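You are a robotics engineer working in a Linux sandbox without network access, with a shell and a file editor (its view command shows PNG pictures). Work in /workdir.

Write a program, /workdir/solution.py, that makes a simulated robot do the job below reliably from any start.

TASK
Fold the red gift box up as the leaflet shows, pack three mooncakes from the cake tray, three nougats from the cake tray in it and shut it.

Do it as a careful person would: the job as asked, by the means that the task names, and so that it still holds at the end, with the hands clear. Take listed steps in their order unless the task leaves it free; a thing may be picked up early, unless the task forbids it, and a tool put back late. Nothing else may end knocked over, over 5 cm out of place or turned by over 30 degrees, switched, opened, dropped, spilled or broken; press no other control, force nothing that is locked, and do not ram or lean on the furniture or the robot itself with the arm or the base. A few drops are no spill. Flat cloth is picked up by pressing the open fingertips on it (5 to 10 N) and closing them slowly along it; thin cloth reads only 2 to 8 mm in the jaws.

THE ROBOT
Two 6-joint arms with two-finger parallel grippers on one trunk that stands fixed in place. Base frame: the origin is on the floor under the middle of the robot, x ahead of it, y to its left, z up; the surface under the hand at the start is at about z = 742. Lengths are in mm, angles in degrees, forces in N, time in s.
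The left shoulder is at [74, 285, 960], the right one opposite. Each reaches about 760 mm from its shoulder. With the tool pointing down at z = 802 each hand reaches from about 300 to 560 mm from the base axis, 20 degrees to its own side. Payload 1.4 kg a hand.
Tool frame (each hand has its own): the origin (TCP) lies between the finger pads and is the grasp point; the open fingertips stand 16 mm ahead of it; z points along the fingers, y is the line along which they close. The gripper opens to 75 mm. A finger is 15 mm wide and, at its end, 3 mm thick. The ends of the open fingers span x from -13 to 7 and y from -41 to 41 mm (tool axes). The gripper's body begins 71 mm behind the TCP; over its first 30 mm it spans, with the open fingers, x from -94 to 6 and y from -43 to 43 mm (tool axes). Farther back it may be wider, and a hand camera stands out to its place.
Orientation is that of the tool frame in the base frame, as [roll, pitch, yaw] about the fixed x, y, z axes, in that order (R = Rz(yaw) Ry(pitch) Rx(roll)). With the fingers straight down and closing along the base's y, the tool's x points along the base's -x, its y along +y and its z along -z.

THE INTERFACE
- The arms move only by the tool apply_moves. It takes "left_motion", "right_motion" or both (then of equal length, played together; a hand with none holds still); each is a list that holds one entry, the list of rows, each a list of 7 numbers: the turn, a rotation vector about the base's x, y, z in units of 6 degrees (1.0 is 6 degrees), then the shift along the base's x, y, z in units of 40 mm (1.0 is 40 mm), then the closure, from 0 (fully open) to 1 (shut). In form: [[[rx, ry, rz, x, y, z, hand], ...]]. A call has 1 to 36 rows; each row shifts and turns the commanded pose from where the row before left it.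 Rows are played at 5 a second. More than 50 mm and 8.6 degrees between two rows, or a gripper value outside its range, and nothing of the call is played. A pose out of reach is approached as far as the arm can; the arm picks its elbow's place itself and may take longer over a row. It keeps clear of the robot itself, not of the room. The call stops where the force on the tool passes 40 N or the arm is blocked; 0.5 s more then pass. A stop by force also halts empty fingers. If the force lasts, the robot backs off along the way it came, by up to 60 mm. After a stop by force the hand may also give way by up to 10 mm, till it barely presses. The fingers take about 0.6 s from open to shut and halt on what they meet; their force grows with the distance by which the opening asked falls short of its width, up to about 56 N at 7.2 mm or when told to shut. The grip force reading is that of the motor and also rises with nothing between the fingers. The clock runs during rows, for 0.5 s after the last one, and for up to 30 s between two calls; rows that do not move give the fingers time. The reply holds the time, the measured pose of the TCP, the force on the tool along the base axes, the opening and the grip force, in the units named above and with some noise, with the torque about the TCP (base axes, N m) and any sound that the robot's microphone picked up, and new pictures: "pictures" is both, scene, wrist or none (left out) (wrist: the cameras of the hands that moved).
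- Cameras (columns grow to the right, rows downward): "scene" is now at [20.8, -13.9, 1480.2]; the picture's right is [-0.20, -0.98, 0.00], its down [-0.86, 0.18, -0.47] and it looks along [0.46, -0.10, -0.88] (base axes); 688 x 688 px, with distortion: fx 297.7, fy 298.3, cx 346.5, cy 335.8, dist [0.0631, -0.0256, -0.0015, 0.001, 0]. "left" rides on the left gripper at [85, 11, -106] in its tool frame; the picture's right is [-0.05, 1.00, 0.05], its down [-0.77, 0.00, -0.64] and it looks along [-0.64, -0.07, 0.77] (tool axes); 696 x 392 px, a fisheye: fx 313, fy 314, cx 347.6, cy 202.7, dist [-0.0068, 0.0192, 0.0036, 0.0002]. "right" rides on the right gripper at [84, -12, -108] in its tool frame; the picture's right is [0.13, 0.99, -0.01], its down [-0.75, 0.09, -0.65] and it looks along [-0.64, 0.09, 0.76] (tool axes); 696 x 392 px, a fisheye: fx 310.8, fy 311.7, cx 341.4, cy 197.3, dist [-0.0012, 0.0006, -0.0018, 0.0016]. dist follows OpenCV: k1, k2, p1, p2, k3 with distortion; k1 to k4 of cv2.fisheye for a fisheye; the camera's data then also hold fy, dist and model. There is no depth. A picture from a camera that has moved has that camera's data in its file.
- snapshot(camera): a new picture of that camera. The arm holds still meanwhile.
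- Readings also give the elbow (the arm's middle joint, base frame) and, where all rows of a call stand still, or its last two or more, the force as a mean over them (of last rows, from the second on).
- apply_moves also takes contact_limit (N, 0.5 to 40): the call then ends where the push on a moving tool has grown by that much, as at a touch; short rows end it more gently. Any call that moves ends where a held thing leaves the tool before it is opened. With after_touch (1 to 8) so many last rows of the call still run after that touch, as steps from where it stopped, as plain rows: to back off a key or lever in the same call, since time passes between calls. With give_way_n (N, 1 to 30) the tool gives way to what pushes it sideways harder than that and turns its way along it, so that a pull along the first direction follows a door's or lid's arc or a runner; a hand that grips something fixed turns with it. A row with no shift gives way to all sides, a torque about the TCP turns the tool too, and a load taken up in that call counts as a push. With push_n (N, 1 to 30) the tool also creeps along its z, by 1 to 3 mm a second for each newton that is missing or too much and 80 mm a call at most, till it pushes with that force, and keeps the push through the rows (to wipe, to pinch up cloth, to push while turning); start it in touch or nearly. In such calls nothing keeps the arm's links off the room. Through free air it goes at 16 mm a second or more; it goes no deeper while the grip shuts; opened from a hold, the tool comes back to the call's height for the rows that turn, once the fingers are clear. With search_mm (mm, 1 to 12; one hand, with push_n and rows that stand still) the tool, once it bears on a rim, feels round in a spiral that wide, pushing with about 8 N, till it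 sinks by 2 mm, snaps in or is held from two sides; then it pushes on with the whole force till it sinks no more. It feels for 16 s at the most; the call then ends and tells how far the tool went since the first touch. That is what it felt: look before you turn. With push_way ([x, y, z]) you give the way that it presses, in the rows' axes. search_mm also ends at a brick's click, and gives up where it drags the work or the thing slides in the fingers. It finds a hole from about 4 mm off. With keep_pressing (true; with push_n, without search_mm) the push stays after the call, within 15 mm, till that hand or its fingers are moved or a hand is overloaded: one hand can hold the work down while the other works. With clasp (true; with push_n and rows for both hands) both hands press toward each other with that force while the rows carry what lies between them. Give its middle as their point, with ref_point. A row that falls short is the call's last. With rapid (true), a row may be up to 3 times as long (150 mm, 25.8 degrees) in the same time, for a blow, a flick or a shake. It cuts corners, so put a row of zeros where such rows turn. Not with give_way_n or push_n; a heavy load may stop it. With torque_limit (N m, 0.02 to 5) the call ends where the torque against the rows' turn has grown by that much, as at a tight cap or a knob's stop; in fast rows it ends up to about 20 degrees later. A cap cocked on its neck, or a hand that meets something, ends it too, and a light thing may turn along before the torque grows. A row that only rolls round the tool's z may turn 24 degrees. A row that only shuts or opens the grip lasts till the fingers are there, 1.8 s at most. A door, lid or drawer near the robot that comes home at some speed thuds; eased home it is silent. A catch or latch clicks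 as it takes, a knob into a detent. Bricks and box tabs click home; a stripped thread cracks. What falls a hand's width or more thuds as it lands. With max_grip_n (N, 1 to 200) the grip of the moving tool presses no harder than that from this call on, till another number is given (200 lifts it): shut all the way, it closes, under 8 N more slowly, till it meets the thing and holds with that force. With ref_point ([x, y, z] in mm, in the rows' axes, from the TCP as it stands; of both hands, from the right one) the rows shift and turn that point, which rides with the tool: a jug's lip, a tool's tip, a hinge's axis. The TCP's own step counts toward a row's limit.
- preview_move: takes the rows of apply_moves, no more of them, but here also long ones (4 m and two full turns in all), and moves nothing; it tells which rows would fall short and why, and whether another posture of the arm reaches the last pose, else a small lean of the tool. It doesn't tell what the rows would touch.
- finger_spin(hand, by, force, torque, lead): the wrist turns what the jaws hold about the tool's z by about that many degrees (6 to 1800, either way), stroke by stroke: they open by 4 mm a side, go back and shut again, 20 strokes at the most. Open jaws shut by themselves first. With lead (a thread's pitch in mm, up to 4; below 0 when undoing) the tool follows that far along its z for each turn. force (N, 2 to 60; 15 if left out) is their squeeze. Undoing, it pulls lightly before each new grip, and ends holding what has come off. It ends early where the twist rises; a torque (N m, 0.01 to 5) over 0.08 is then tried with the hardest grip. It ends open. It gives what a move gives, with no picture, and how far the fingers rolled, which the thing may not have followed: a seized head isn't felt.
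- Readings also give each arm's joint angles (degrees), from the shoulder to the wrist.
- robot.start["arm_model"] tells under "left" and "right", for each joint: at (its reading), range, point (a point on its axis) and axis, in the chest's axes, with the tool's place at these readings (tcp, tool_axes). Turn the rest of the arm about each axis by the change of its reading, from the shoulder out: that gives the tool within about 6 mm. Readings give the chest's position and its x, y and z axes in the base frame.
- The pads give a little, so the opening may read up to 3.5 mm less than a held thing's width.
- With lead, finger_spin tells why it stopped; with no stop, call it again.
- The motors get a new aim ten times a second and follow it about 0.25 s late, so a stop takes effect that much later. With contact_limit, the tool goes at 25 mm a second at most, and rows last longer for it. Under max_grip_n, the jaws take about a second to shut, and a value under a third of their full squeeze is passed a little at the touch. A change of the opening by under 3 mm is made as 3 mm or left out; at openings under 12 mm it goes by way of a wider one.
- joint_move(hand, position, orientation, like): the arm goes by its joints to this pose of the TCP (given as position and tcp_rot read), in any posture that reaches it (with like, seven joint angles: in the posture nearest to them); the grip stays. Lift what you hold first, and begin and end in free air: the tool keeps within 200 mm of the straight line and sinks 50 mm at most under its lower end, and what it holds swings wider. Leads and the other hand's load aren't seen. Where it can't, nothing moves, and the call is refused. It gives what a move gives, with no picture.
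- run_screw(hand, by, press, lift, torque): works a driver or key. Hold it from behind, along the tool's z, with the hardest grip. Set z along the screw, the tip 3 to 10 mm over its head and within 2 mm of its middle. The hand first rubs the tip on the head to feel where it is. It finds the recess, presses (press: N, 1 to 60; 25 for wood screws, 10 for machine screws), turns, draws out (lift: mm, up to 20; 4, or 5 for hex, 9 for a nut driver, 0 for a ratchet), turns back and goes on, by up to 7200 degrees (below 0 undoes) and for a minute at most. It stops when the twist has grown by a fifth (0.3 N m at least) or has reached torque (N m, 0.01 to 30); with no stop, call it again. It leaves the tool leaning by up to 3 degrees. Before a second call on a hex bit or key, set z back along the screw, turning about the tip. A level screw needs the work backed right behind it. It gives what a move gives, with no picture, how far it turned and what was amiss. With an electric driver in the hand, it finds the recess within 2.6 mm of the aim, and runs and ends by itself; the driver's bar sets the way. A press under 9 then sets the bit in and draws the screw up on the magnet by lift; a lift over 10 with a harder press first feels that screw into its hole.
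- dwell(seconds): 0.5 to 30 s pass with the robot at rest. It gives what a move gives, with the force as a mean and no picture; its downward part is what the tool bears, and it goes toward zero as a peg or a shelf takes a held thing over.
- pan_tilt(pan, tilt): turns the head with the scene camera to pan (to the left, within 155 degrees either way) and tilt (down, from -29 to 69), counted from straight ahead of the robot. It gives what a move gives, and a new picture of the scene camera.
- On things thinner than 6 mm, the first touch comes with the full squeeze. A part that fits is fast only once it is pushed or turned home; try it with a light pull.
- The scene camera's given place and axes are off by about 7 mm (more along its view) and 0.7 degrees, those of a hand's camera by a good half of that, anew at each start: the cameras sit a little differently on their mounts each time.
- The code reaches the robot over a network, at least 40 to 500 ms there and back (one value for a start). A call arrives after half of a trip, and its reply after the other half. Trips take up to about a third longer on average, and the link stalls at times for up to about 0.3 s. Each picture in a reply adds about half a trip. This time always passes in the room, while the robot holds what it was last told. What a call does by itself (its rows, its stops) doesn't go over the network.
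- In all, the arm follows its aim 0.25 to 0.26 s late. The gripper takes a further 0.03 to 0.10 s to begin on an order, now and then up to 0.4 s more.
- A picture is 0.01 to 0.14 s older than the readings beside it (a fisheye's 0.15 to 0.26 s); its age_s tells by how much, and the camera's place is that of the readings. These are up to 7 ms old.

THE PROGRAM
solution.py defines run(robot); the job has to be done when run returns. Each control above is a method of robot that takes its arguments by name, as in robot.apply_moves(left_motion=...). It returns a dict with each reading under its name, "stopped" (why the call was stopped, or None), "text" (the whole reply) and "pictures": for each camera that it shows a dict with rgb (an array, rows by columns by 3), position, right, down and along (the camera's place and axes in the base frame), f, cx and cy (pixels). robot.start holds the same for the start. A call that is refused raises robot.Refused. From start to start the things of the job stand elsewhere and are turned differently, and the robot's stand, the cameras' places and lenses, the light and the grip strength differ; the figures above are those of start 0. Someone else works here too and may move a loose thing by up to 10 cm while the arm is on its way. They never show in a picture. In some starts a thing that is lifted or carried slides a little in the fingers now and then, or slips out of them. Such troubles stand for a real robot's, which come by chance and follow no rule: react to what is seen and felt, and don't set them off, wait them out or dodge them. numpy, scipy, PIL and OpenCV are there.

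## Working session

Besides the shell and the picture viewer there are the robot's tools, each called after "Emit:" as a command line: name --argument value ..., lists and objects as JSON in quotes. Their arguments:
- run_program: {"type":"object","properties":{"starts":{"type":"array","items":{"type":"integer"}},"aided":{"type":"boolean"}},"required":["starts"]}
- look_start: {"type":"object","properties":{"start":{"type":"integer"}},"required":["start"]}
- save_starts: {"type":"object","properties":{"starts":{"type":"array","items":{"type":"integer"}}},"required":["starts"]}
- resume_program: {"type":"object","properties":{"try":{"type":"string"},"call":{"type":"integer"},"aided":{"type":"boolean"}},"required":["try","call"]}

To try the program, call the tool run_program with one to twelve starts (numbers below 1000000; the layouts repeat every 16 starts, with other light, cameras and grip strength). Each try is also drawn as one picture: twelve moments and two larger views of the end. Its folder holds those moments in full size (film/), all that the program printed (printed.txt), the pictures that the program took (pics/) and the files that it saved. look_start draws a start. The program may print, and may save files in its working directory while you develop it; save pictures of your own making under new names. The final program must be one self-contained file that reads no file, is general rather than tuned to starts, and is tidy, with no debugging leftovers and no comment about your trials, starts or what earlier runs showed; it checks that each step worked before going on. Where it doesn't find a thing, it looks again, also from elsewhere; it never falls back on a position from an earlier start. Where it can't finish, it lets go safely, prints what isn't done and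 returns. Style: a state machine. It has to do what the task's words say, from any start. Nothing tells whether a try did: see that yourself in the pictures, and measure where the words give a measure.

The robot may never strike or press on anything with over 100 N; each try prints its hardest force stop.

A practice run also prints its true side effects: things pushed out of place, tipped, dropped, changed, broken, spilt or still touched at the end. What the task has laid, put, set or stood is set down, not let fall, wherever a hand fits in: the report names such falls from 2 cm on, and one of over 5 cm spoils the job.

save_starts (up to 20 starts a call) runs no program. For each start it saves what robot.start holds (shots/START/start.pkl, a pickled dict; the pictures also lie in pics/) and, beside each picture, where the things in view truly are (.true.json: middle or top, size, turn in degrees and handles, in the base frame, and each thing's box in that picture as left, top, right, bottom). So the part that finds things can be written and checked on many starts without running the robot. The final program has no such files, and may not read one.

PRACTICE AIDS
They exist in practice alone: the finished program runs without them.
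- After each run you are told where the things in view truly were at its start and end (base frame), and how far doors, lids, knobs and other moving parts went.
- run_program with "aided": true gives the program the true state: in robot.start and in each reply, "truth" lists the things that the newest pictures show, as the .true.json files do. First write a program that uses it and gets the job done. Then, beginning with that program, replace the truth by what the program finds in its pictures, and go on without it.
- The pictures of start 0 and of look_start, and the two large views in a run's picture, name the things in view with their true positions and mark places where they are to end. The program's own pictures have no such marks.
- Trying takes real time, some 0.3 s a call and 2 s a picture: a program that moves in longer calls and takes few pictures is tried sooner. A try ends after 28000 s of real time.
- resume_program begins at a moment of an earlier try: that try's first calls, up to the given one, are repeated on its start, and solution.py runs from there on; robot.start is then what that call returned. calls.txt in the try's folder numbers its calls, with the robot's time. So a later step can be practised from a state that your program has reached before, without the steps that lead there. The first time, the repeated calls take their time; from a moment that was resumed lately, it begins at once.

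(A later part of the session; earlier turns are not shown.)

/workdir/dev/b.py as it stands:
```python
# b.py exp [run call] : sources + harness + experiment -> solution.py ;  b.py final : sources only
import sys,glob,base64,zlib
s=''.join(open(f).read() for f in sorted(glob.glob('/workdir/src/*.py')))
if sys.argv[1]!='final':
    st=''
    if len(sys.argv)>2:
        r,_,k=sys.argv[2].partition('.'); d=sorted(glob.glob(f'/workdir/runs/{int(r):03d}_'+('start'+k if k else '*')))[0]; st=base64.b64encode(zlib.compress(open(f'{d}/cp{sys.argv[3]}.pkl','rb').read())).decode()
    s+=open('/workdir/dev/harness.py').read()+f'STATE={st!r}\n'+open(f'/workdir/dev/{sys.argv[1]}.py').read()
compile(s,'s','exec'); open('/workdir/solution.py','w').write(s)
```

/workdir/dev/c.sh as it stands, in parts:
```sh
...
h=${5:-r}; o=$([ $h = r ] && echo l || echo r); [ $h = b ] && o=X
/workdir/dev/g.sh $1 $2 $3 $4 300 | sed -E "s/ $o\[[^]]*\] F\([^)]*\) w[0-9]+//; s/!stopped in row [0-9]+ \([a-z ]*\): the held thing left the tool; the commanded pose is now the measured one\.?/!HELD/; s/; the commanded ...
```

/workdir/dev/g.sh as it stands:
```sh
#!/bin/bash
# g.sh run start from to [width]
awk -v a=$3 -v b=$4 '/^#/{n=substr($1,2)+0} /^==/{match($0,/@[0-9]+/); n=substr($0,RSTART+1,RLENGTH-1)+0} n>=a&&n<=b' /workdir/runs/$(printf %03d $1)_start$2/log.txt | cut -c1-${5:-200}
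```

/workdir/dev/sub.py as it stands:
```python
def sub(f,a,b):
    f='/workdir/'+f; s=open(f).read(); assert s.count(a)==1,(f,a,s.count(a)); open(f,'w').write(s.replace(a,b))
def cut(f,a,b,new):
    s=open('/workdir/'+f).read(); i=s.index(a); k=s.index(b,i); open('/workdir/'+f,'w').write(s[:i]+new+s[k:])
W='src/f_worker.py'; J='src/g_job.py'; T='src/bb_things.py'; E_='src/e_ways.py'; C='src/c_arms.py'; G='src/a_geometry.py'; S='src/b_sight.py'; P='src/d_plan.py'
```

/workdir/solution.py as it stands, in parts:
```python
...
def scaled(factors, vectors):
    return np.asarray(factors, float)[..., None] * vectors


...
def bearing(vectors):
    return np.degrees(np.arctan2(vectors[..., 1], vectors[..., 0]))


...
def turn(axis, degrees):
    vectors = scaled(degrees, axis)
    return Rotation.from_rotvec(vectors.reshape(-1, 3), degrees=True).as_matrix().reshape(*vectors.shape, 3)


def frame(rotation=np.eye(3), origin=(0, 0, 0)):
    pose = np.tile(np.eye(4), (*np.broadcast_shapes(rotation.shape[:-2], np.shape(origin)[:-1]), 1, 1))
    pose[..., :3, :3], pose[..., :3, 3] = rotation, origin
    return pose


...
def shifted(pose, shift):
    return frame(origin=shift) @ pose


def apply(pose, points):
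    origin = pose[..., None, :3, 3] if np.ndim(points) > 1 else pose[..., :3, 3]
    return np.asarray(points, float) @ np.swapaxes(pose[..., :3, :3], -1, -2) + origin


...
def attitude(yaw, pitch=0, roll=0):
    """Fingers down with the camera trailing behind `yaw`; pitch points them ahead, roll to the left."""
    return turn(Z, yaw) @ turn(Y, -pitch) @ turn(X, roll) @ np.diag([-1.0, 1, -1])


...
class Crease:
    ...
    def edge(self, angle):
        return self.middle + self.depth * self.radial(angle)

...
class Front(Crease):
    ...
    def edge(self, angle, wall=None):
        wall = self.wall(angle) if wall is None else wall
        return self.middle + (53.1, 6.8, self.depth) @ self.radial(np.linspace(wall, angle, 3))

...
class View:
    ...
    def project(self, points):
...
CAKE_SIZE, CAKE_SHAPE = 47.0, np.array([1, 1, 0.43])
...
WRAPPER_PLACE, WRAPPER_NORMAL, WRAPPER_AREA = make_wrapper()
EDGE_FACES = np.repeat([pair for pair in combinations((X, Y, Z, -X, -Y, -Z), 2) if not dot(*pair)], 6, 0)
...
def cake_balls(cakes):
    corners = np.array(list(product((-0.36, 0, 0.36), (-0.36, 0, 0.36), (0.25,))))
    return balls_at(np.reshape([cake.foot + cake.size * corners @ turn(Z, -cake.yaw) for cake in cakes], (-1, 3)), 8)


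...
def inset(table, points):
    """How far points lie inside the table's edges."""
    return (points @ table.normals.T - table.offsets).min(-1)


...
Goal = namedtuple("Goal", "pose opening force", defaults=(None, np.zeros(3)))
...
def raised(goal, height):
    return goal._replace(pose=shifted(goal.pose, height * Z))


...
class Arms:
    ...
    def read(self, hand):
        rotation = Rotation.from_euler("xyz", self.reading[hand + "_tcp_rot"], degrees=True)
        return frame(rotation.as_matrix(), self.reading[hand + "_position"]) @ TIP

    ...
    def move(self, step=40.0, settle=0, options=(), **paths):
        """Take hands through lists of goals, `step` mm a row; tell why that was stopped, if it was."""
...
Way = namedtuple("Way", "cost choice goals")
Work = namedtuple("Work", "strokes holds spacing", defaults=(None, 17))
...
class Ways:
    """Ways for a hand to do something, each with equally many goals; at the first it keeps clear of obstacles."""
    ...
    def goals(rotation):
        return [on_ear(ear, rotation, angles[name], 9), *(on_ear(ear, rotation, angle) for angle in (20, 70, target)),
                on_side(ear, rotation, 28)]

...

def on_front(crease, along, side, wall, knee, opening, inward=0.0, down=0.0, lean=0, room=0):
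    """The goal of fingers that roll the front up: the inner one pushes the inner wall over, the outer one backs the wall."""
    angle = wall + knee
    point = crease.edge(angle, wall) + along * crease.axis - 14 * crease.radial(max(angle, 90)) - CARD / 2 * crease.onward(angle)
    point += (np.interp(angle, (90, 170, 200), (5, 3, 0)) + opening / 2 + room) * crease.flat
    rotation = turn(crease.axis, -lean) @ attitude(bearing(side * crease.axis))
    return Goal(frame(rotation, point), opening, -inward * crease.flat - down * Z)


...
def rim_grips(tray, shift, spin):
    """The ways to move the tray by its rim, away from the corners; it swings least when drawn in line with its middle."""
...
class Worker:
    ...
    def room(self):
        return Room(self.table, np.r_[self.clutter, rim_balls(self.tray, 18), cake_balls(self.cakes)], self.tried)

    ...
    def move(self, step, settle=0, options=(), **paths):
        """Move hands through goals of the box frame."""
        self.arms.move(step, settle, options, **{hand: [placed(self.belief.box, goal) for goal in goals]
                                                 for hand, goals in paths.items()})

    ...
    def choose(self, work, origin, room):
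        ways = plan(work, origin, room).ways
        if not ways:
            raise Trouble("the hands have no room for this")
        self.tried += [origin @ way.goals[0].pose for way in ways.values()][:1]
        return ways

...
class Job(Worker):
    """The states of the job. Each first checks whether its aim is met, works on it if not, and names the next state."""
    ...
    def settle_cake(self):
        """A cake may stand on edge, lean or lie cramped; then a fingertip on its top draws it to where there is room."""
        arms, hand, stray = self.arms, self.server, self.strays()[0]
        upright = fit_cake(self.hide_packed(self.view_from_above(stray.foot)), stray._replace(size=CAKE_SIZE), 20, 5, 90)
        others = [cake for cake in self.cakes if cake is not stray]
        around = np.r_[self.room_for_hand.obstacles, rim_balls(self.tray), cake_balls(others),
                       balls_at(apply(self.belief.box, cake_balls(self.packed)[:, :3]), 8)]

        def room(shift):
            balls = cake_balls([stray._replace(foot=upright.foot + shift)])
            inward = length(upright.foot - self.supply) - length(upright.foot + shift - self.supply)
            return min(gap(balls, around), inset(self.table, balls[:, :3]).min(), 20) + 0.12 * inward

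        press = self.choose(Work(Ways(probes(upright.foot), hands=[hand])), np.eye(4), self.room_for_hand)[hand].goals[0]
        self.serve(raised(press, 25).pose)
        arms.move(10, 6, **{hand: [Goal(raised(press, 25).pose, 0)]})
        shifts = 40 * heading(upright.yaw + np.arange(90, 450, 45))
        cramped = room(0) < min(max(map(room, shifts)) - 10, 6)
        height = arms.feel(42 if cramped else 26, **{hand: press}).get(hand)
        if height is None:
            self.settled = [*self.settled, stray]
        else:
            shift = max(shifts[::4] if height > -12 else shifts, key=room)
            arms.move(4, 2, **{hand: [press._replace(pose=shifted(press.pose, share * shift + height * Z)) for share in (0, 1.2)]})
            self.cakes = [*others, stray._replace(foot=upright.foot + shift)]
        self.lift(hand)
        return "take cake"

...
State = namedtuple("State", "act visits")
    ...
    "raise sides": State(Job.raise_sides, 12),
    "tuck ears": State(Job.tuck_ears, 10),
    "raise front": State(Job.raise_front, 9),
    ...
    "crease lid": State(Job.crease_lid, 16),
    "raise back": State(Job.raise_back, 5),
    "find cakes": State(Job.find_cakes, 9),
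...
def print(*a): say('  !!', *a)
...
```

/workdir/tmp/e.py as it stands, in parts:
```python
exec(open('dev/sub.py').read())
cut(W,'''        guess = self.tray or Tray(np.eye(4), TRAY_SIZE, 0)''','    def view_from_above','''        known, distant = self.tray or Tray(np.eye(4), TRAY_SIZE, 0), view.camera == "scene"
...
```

View /workdir/tmp/a.png

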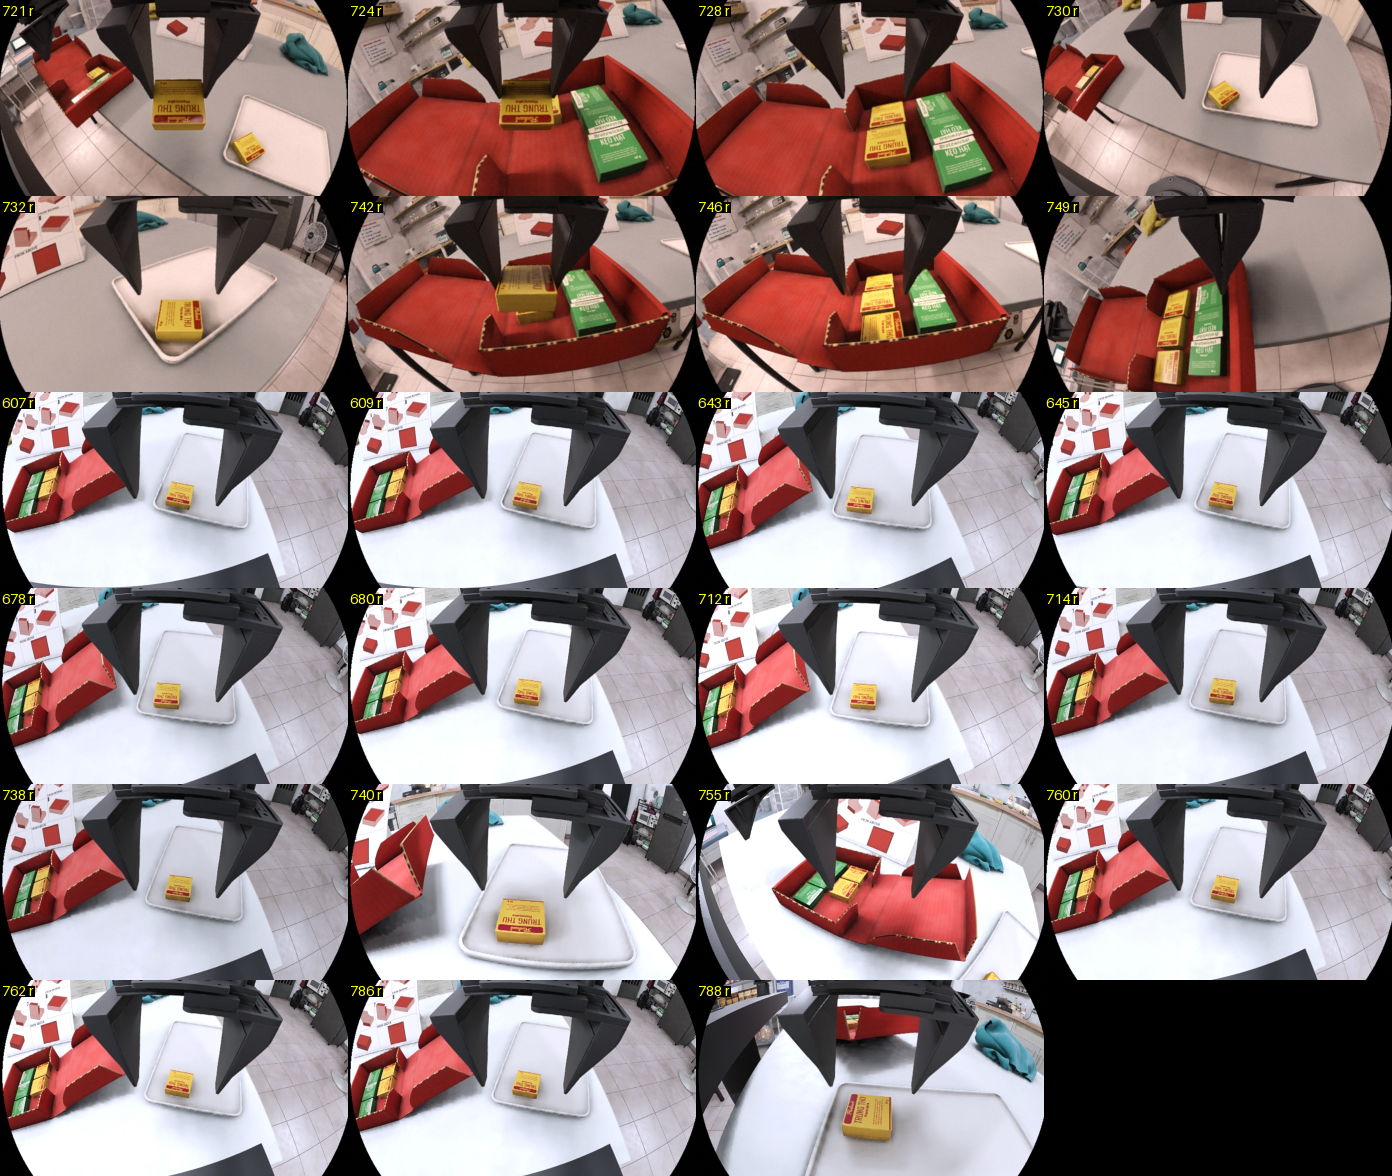

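```bash
cd /workdir && f() { bash dev/g.sh $1 $2 $3 $4 190 | grep -E '^==|ways|slide|sv |(llw|rlw|lf|bw)=' | sed -E 's/ w[0-9]+//g; s/\.[0-9]([] ])/\1/g; s/e\([-0-9,]+\)//'; }; f 104 95 338 662 | head -60; echo; f 104 50 462 535
```

```text
   sv 1.00 (493,32,-33) fw=90 wt=90(83) iw=90(96) ls=88 lfe=89 rs=90
== recover @338 t=680 cpu=71
   slide (400,-60,-33)
   ways l(0,66)14
   sv 1.00 (400,-65,-34)
   ways l(5,1,2,6,72)6 r(38,176)26
   sv 0.99 (388,-55,-39)
== crease lid @385 t=781 cpu=84
   ways l(5,1,2,6,72)6 r(38,176)26
   sv 0.99 (374,-45,-46)
== crease lid @421 t=854 cpu=90
   ways l(-7,1,2,6,72)6 r(38,176)26
   sv 1.00 (366,-36,-51)
== crease lid @456 t=927 cpu=96
   ways l(16,1,2,6,72)6 r(38,200)26
   sv 1.00 (360,-25,-57)
== crease lid @491 t=998 cpu=102
   ways l(28,1,2,6,72)6 r(38,200)26
   sv 0.99 (353,-9,-63)
== crease lid @527 t=1068 cpu=107
   ways l(-7,1,2,6,72)6 r(38,200)26
#542 l[-88 216 27] F(-6 7 0) r[37 193 -5] F(3 -1 17) rgb=(362,-8,734,-64,0) llw=40
#544 l[-117 213 18] F(4 -1 -1) r[42 193 -5] F(-2 0 20) llw=19
#551 l[-68 215 29] F(-13 6 2) r[38 192 -5] F(5 -2 18) rgb=(363,-7,734,-65,0) llw=70
#553 l[-116 212 18] F(3 -1 -0) r[42 193 -5] F(-1 -1 19) llw=38
#555 l[-52 216 18] F(6 -1 4) r[41 193 -5] F(-1 0 19) llw=149
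#556 llw=150
#557 l[-84 213 56] F(1 -1 -2) r[42 192 -6] F(1 1 19) llw=89
   sv 1.00 (354,-8,-64) llw=88
== crease lid @562 t=1139 cpu=112
   slide (420,-90,0)
   ways l(60,250)26 r(50,0)26
#570 l[-105 151 -0] F(6 -2 8) r[135 63 -1] F(-10 2 13) rgb=(412,-77,734,-20,0) llw=88 rbe=79
   sv 0.98 (408,-79,-18)
   slide (480,-30,15)
   ways l(60,250)14 r(0,-55)14
   sv 0.99 (485,-31,9)
   ways l(-28,-1,-6,6,72)8 r(-38,248)26
#606 l[43 256 31] F(9 -1 -2) r[-41 240 -5] F(-2 1 20) rgb=(494,-31,734,9,0) rlw=8
#616 l[73 252 26] F(12 0 3) r[-41 240 -4] F(-3 2 19) rlw=56
#617 rlw=79
#618 l[115 248 23] F(-7 -0 0) r[-45 240 -6] F(2 4 15) rlw=43
#620 l[47 251 18] F(10 0 1) r[-43 240 -5] F(-2 -0 17) rlw=153
#621 rlw=154
#622 l[83 249 58] F(0 0 -2) r[-45 240 -6] F(-0 2 16) rlw=91
   sv 0.99 (486,-31,10) rlw=92
== crease lid @627 t=1270 cpu=129
   ways l(0,1,2,10,40)10 r(0,176)26
#639 l[2 287 33] F(-3 1 0) r[-7 171 -5] F(4 -2 18) lf=12
#646 l[1 333 -0] F(-1 -0 3) lf=11
#648 l[2 286 31] F(5 4 -5) r[-8 172 -4] F(-0 -7 19) lf=78 lid=1
#650 l[0 338 22] F(-5 1 0) r[-7 168 -6] F(2 -0 16) lf=43 lid=0
#651 l[0 335 5] F(-2 -0 2) r[-7 168 -6] F(1 1 16) lf=28
#652 l[0 260 26] F(-2 2 3) r[-7 170 -6] F(-0 -3 18) lf=140
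#654 l[-0 300 57] F(1 -0 -3) r[-8 168 -7] F(2 1 18) lf=83
   sv 0.98 (486,-32,10) lf=81
== crease lid @659 t=1337 cpu=133
   slide (400,30,-15)
   ways l(0,250)0 r(50,-55)14

#462 l[91 199 70] F(-3 0 1) r[-75 -32 70] F(0 -1 0) rlw=94
   ways l(1,9)9 r(-76,-31)14
#472 l[91 198 20] F(3 -1 0) rlw=100
#473 l[91 197 41] F(6 -2 -5) r[-78 -32 -0] F(0 2 20) rgb=(402,34,743,2,3) rlw=97 lid=-4
#474 l[91 188 69] F(-6 4 -3) r[-78 -32 1] F(-1 0 23) rgb=(403,32,752,1,8) rlw=92 lid=-3
#475 l[92 169 93] F(-2 5 -3) r[-76 -34 2] F(-2 -1 22) rgb=(404,29,755,-1,10) rlw=90 lid=0
#476 l[96 144 111] F(-4 8 -2) r[-76 -34 3] F(-2 -1 24) rgb=(407,24,758,-3,11) rlw=88 ls=88 lid=8
#477 l[97 113 119] F(-2 6 -1) r[-75 -35 1] F(-2 -1 21) rgb=(408,24,751,-3,7) rlw=91 ls=89 lid=0
#478 rgb=(408,23,751,-3,7) rlw=92
#479 l[88 162 77] F(0 -3 -1) r[-79 -33 -1] F(-2 -1 15) rgb=(400,33,738,3,0) rlw=98 lid=7
#480 l[90 166 79] F(3 -1 -1) rlw=95 lbe=81
#484 bw=15
   sv 0.99 (392,33,3) bw=11(15) lid=4(-2)
== raise back @486 t=1197 cpu=107
   ways l(1,9)9 r(-76,-31)14
#490 r[-76 -30 4] F(-0 -1 2) bw=16
#496 l[92 194 43] F(-2 2 1) rgb=(398,33,738,2,0) rlw=100
#498 l[90 187 68] F(-4 3 -4) r[-78 -31 -0] F(1 3 21) rgb=(398,32,744,2,3) rlw=96 lid=-8 lbe=82 bw=26
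#499 l[88 166 92] F(-4 4 -3) r[-78 -31 0] F(1 2 21) rgb=(398,32,745,2,4) rlw=95 lbe=85 bw=41
#500 l[90 141 109] F(1 3 -3) r[-78 -31 0] F(-1 -0 20) rgb=(399,30,747,1,5) rlw=93 lid=-5 lbe=86 bw=52
#501 l[90 112 118] F(-4 7 -2) r[-77 -31 0] F(0 1 22) rgb=(400,29,746,0,5) lbe=88 bw=66
#503 l[89 162 79] F(4 -2 3) r[-79 -32 -1] F(-1 -0 17) rgb=(396,33,738,3,0) rlw=98 lid=14 lbe=84 bw=34
#504 l[91 166 81] F(-0 0 -0) rlw=95 lid=-1 lbe=81 bw=23
   sv 0.97 (387,32,3) bw=12(23) lid=14(-1)
== raise back @510 t=1256 cpu=114
   ways l(1,9)9 r(-76,-31)14
#515 r[-76 -30 2] F(-2 -3 1) rgb=(395,32,738,3,0) bw=24
#519 l[93 192 46] F(0 0 1) r[-79 -30 -1] F(2 3 16) bw=22
#520 l[93 193 45] F(1 1 1) rlw=100 bw=21
#521 l[94 195 44] F(1 0 2) r[-79 -31 -1] F(-1 -0 18) lid=1 bw=19
#522 l[90 185 68] F(-3 2 -3) r[-79 -31 -0] F(0 2 20) rgb=(393,32,743,3,3) rlw=96 lid=-8 lbe=83 bw=32
#523 l[88 167 91] F(-6 4 -4) r[-79 -30 -0] F(-1 -1 21) rgb=(393,32,745,3,4) rlw=94 lid=-9 lbe=86 bw=45
#524 l[88 141 106] F(-3 5 -2) r[-79 -31 0] F(-1 -3 19) rgb=(394,31,745,3,4) lid=-8 lbe=87 bw=58
#525 l[89 113 116] F(-3 7 -2) r[-79 -31 0] F(-0 0 21) rgb=(395,29,745,2,4) rlw=93 lid=-7 lbe=88 bw=71
#526 rgb=(395,28,745,1,4) lid=-6 bw=70
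#527 l[89 162 80] F(1 -2 2) r[-80 -31 -1] F(-0 2 18) rgb=(391,33,738,4,0) rlw=98 lid=13 lbe=85 bw=38
#528 l[91 167 81] F(2 -1 1) rlw=95 lid=-1 lbe=82 bw=25
   sv 0.99 (382,33,4) bw=24 lid=1
== raise back @534 t=1316 cpu=122
```

```bash
cd /workdir && cat > tmp/ed.py <<'EOF'
exec(open('dev/sub.py').read())
sub(J,'''        if height is None:
            self.settled = [*self.settled, stray]
        else:
''','''        if height is None or height < -27:  # it lies flat
            self.settled = [*self.settled, stray]
        if height is not None:
''')
sub(J,'State(Job.raise_back, 5)','State(Job.raise_back, 8)')
sub(J,'State(Job.tuck_ears, 10)','State(Job.tuck_ears, 12)')
sub(E_,'''inward=0.0, down=0.0, lean=0, room=0):''','''inward=0.0, down=0.0, room=0):''')
sub(E_,'''    rotation = turn(crease.axis, -lean) @ attitude(bearing(side * crease.axis))
    return Goal(frame(rotation, point), opening, -inward * crease.flat - down * Z)
''','''    return Goal(frame(attitude(bearing(side * crease.axis)), point), opening, -inward * crease.flat - down * Z)
''')
EOF
python tmp/ed.py; python dev/b.py final; wc solution.py; awk 'length>132' solution.py | wc -l; awk '{ if (length>m) m=length } END {print m}' solution.py; python - <<'EOF'
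import ast,re,collections
s=open('/workdir/solution.py').read(); t=ast.parse(s)
words=collections.Counter(re.findall(r'\w+',s))
names=set()
for n in ast.walk(t):
    if isinstance(n,(ast.FunctionDef,ast.ClassDef)): names.add(n.name)
    if isinstance(n,ast.Name): names.add(n.id)
    if isinstance(n,ast.alias): names.add(n.asname or n.name)
    if isinstance(n,ast.Attribute) and isinstance(n.ctx,ast.Store): names.add(n.attr)
print('once:',[n for n in names if words[n]==1])
for f in ast.walk(t):
    if isinstance(f,ast.FunctionDef):
        loads={n.id for n in ast.walk(f) if isinstance(n,ast.Name) and isinstance(n.ctx,ast.Load)}
        st={n.id for n in ast.walk(f) if isinstance(n,ast.Name) and isinstance(n.ctx,ast.Store)}|{a.arg for a in f.args.args}
        u=st-loads-{'_','self'}
        if u: print(f.name,u)
EOF
grep -n "#" solution.py | grep -v -- "-----" | cut -c1-12,60-200 | wc -l; grep -n -E "open\(|pickle|truth|print\(" solution.py; sed -n '/^def rim_balls/,$p' src/bb_things.py
```

```text
  2168  13493 113325 solution.py
4
145
once: ['str', 'run', 'Exception', 'tuple']
37
2124:            print(f"{self.state}: {trouble}")
2135:            print(f"finish: {trouble}")
2137:            print("Not done:", ", ".join(list(STATES)[list(STATES).index(self.interrupted):-1]))
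def rim_balls(tray, radius=5):
    return balls_at(apply(tray.pose, RIM_PLACE * tray.size - 3 * RIM_NORMAL + 7 * Z), radius)


def find_table(view, points):
    """The right and the front edge of the table on which these points lie. An edge may hide behind the deck."""
    def score(normals, offsets, places):
        line = scaled(offsets, normals)[:, None] + scaled(places, np.cross(Z, normals)[:, None]) + points[0, 2] * Z
        pixels = view.project(line + scaled([[[5], [13], [21]], [[-5], [-13], [-21]]], normals)[..., None, :])
        pixels = np.moveaxis(pixels, 2, 0)
        step = length(np.diff(np.median(sample(view.rgb, pixels), 2), axis=1))[:, 0]
        return ((np.minimum(step, 14 + 0.1 * step) - 9) * (sample(view.card, pixels).max((1, 2)) < -0.5)).mean(1)

    def right_score(trials):
        normals = heading(trials[:, 0])
        return score(normals, (normals @ points.T).min(1) - trials[:, 1], -np.arange(330, 900, 15))

    (yaw, beyond), _ = climb(right_score, np.array([90, 330]), (30, 290))
    normals = heading(np.array([yaw, yaw - 90]))
    right, front = (normals @ points.T).min(1) - (beyond, 20)
    fronts = np.arange(front, 0, -2)
    scores = score(np.tile(normals[1], (len(fronts), 1)), fronts, right + np.arange(20, 1300, 15))
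    return Table(normals, np.array([right, fronts[scores.argmax()]]))


def inset(table, points):
    """How far points lie inside the table's edges."""
    return (points @ table.normals.T - table.offsets).min(-1)


def find_clutter(view, height, known):
    """Balls that cover what else stands on the table: coloured things, and the leaflet with its two large red pictures."""
    grid = table_grid(height, 5)
    pixels = view.project(grid)
    rgb, apart = sample(view.rgb, pixels), gap(balls_at(grid[:, :, None], 0), known) > 30
    cold = (rgb[..., 1] > 1.4 * rgb[..., 0] + 10) & apart
    balls = [balls_at(grid[::5, ::5][cv2.erode(np.uint8(cold), disc(3))[::5, ::5] > 0] + 20 * Z, 35)]
    pictures = cv2.morphologyEx(np.uint8((sample(view.redness, pixels) > 0.25) & apart), cv2.MORPH_OPEN, disc(4))
    count, labels = cv2.connectedComponents(pictures)
    middles = sorted((grid[labels == label].mean(0) for label in range(1, count)), key=lambda middle: middle[0])[:2]
    if len(middles) == 2:
        along = unit(np.subtract(*sorted(middles, key=lambda middle: -middle[1])))
        foot = frame(turn(Z, bearing(along) - 90), np.mean(middles, 0))
        balls.append(balls_at(apply(foot, [(0.3 * z - 45, y, z) for y in range(-200, 193, 32) for z in range(0, 260, 40)]), 30))
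    return np.concatenate(balls)
```

```bash
cd /workdir && awk 'length>130 {print FILENAME": "$0}' src/*.py
```

```text
src/b_sight.py:         pixels = self.project((points + scaled(along[..., None], np.cross(face, outward)) + scaled(across[..., None], aside))[:, :, cut])
src/bb_things.py:     places, halo, normals, faces = (part @ turn(X, tilt) for part in (WRAPPER_PLACE * CAKE_SHAPE, halo, WRAPPER_NORMAL, EDGE_FACES))
src/bb_things.py:     """The best fit of the tray near a guess and around these cakes, and its score: the rim is a light line between shaded walls."""
src/e_ways.py:         start = frame(tilt @ attitude(bearing(ahead) + yaw, pitch), span / 2 - (abs(ahead) @ (96, 81, 0)) * ahead + (53 - span[2]) * Z)
src/e_ways.py:     return Ways((Way(0.5 * lean + 40 * max(rotation[2, 0], 0), rotation, goals(rotation)) for lean, rotation in stances), obstacles)
src/e_ways.py:     footing = np.minimum(inset(room.table, points).min(1) + 50, inset(room.table, cake_balls(cakes)[:, :3] + shifts[:, None]).min(1, initial=99))
src/f_worker.py:         return all(gaps.min(1) > np.minimum(gaps[:, 0] - 2, 8)) and inset(self.table, apply(end, [(0, 0, 0), (0, 150, 0)])).min() > 70
src/f_worker.py:         """Lift a flat panel by friction on its cut edge until it stays ajar. A light first bite leaves more edge for the second."""
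src/f_worker.py:         ways = self.choose(Work(Ways(rim_grips(tray, shift, spin), cake_balls(self.cakes), [hand])), np.eye(4), self.room_for_hand)
src/g_job.py:             arms.move(4, 2, **{hand: [press._replace(pose=shifted(press.pose, share * shift + height * Z)) for share in (0, 1.2)]})
```

```bash
cd /workdir && cat > tmp/ed.py <<'EOF'
exec(open('dev/sub.py').read())
sub(S,'''        pixels = self.project((points + scaled(along[..., None], np.cross(face, outward)) + scaled(across[..., None], aside))[:, :, cut])
''','''        around = points + scaled(along[..., None], np.cross(face, outward)) + scaled(across[..., None], aside)
        pixels = self.project(around[:, :, cut])
''')
sub(T,'''    places, halo, normals, faces = (part @ turn(X, tilt) for part in (WRAPPER_PLACE * CAKE_SHAPE, halo, WRAPPER_NORMAL, EDGE_FACES))
''','''    parts = WRAPPER_PLACE * CAKE_SHAPE, halo, WRAPPER_NORMAL, EDGE_FACES
    places, halo, normals, faces = (part @ turn(X, tilt) for part in parts)
''')
sub(T,'''"""The best fit of the tray near a guess and around these cakes, and its score: the rim is a light line between shaded walls."""''',
 '''"""The tray that fits best near a guess and around these cakes, and its score: its rim shows as a light line."""''')
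sub(E_,'''        start = frame(tilt @ attitude(bearing(ahead) + yaw, pitch), span / 2 - (abs(ahead) @ (96, 81, 0)) * ahead + (53 - span[2]) * Z)
''','''        point = span / 2 - (abs(ahead) @ (96, 81, 0)) * ahead + (53 - span[2]) * Z
        start = frame(tilt @ attitude(bearing(ahead) + yaw, pitch), point)
''')
sub(E_,'''    return Ways((Way(0.5 * lean + 40 * max(rotation[2, 0], 0), rotation, goals(rotation)) for lean, rotation in stances), obstacles)
''','''    ways = (Way(0.5 * lean + 40 * max(rotation[2, 0], 0), rotation, goals(rotation)) for lean, rotation in stances)
    return Ways(ways, obstacles)
''')
sub(E_,'''    footing = np.minimum(inset(room.table, points).min(1) + 50, inset(room.table, cake_balls(cakes)[:, :3] + shifts[:, None]).min(1, initial=99))
''','''    load = cake_balls(cakes)[:, :3] + shifts[:, None]
    footing = np.minimum(inset(room.table, points).min(1) + 50, inset(room.table, load).min(1, initial=99))
''')
sub(W,'''        return all(gaps.min(1) > np.minimum(gaps[:, 0] - 2, 8)) and inset(self.table, apply(end, [(0, 0, 0), (0, 150, 0)])).min() > 70
''','''        footing = inset(self.table, apply(end, [(0, 0, 0), (0, 150, 0)])).min()
        return all(gaps.min(1) > np.minimum(gaps[:, 0] - 2, 8)) and footing > 70
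''')
sub(W,'''"""Lift a flat panel by friction on its cut edge until it stays ajar. A light first bite leaves more edge for the second."""''',
'''"""Lift a flat panel by friction on its cut edge until it stays ajar; a light first bite bares more of the edge."""''')
sub(W,'''        ways = self.choose(Work(Ways(rim_grips(tray, shift, spin), cake_balls(self.cakes), [hand])), np.eye(4), self.room_for_hand)
''','''        grips = Ways(rim_grips(tray, shift, spin), cake_balls(self.cakes), [hand])
        ways = self.choose(Work(grips), np.eye(4), self.room_for_hand)
''')
sub(J,'''            arms.move(4, 2, **{hand: [press._replace(pose=shifted(press.pose, share * shift + height * Z)) for share in (0, 1.2)]})
''','''            press = raised(press, height)
            arms.move(4, 2, **{hand: [press, press._replace(pose=shifted(press.pose, 1.2 * shift))]})
''')
EOF
python tmp/ed.py; python dev/b.py full && (python dev/fake.py 24 | tail -3 & python dev/fake.py 30 | tail -3; wait); python dev/b.py final; cp solution.py tmp/final_v1.py; tail -8 solution.py
```

```text
30 cpu 88 |fb|ft|ct|rs slide (420,120,165)|rs|te|te|te|te|rf|rf|cl slide (460,90,165)|cl|cl slide (400,0,-165)|rb|fc......|sl|cb|cb|rt|rt|cl END done|e
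24 cpu 112 |fb|ft|ct slide (380,60,5)|rs|rs|te|te|te|te|rf|rf slide (400,-60,5) ARMS ['bend', 'stroke'] (5) ARMS ['bend', 'lift'] (5)|cl|cl|cl slide (380,90,5)|rb slide (400,-30,5)|fc......|sl|cb|cb|rt|rt|cl END done|e
}


def run(robot):
    job = Job(robot)
    while job.state in STATES:
        job.step()
    job.finish()
```

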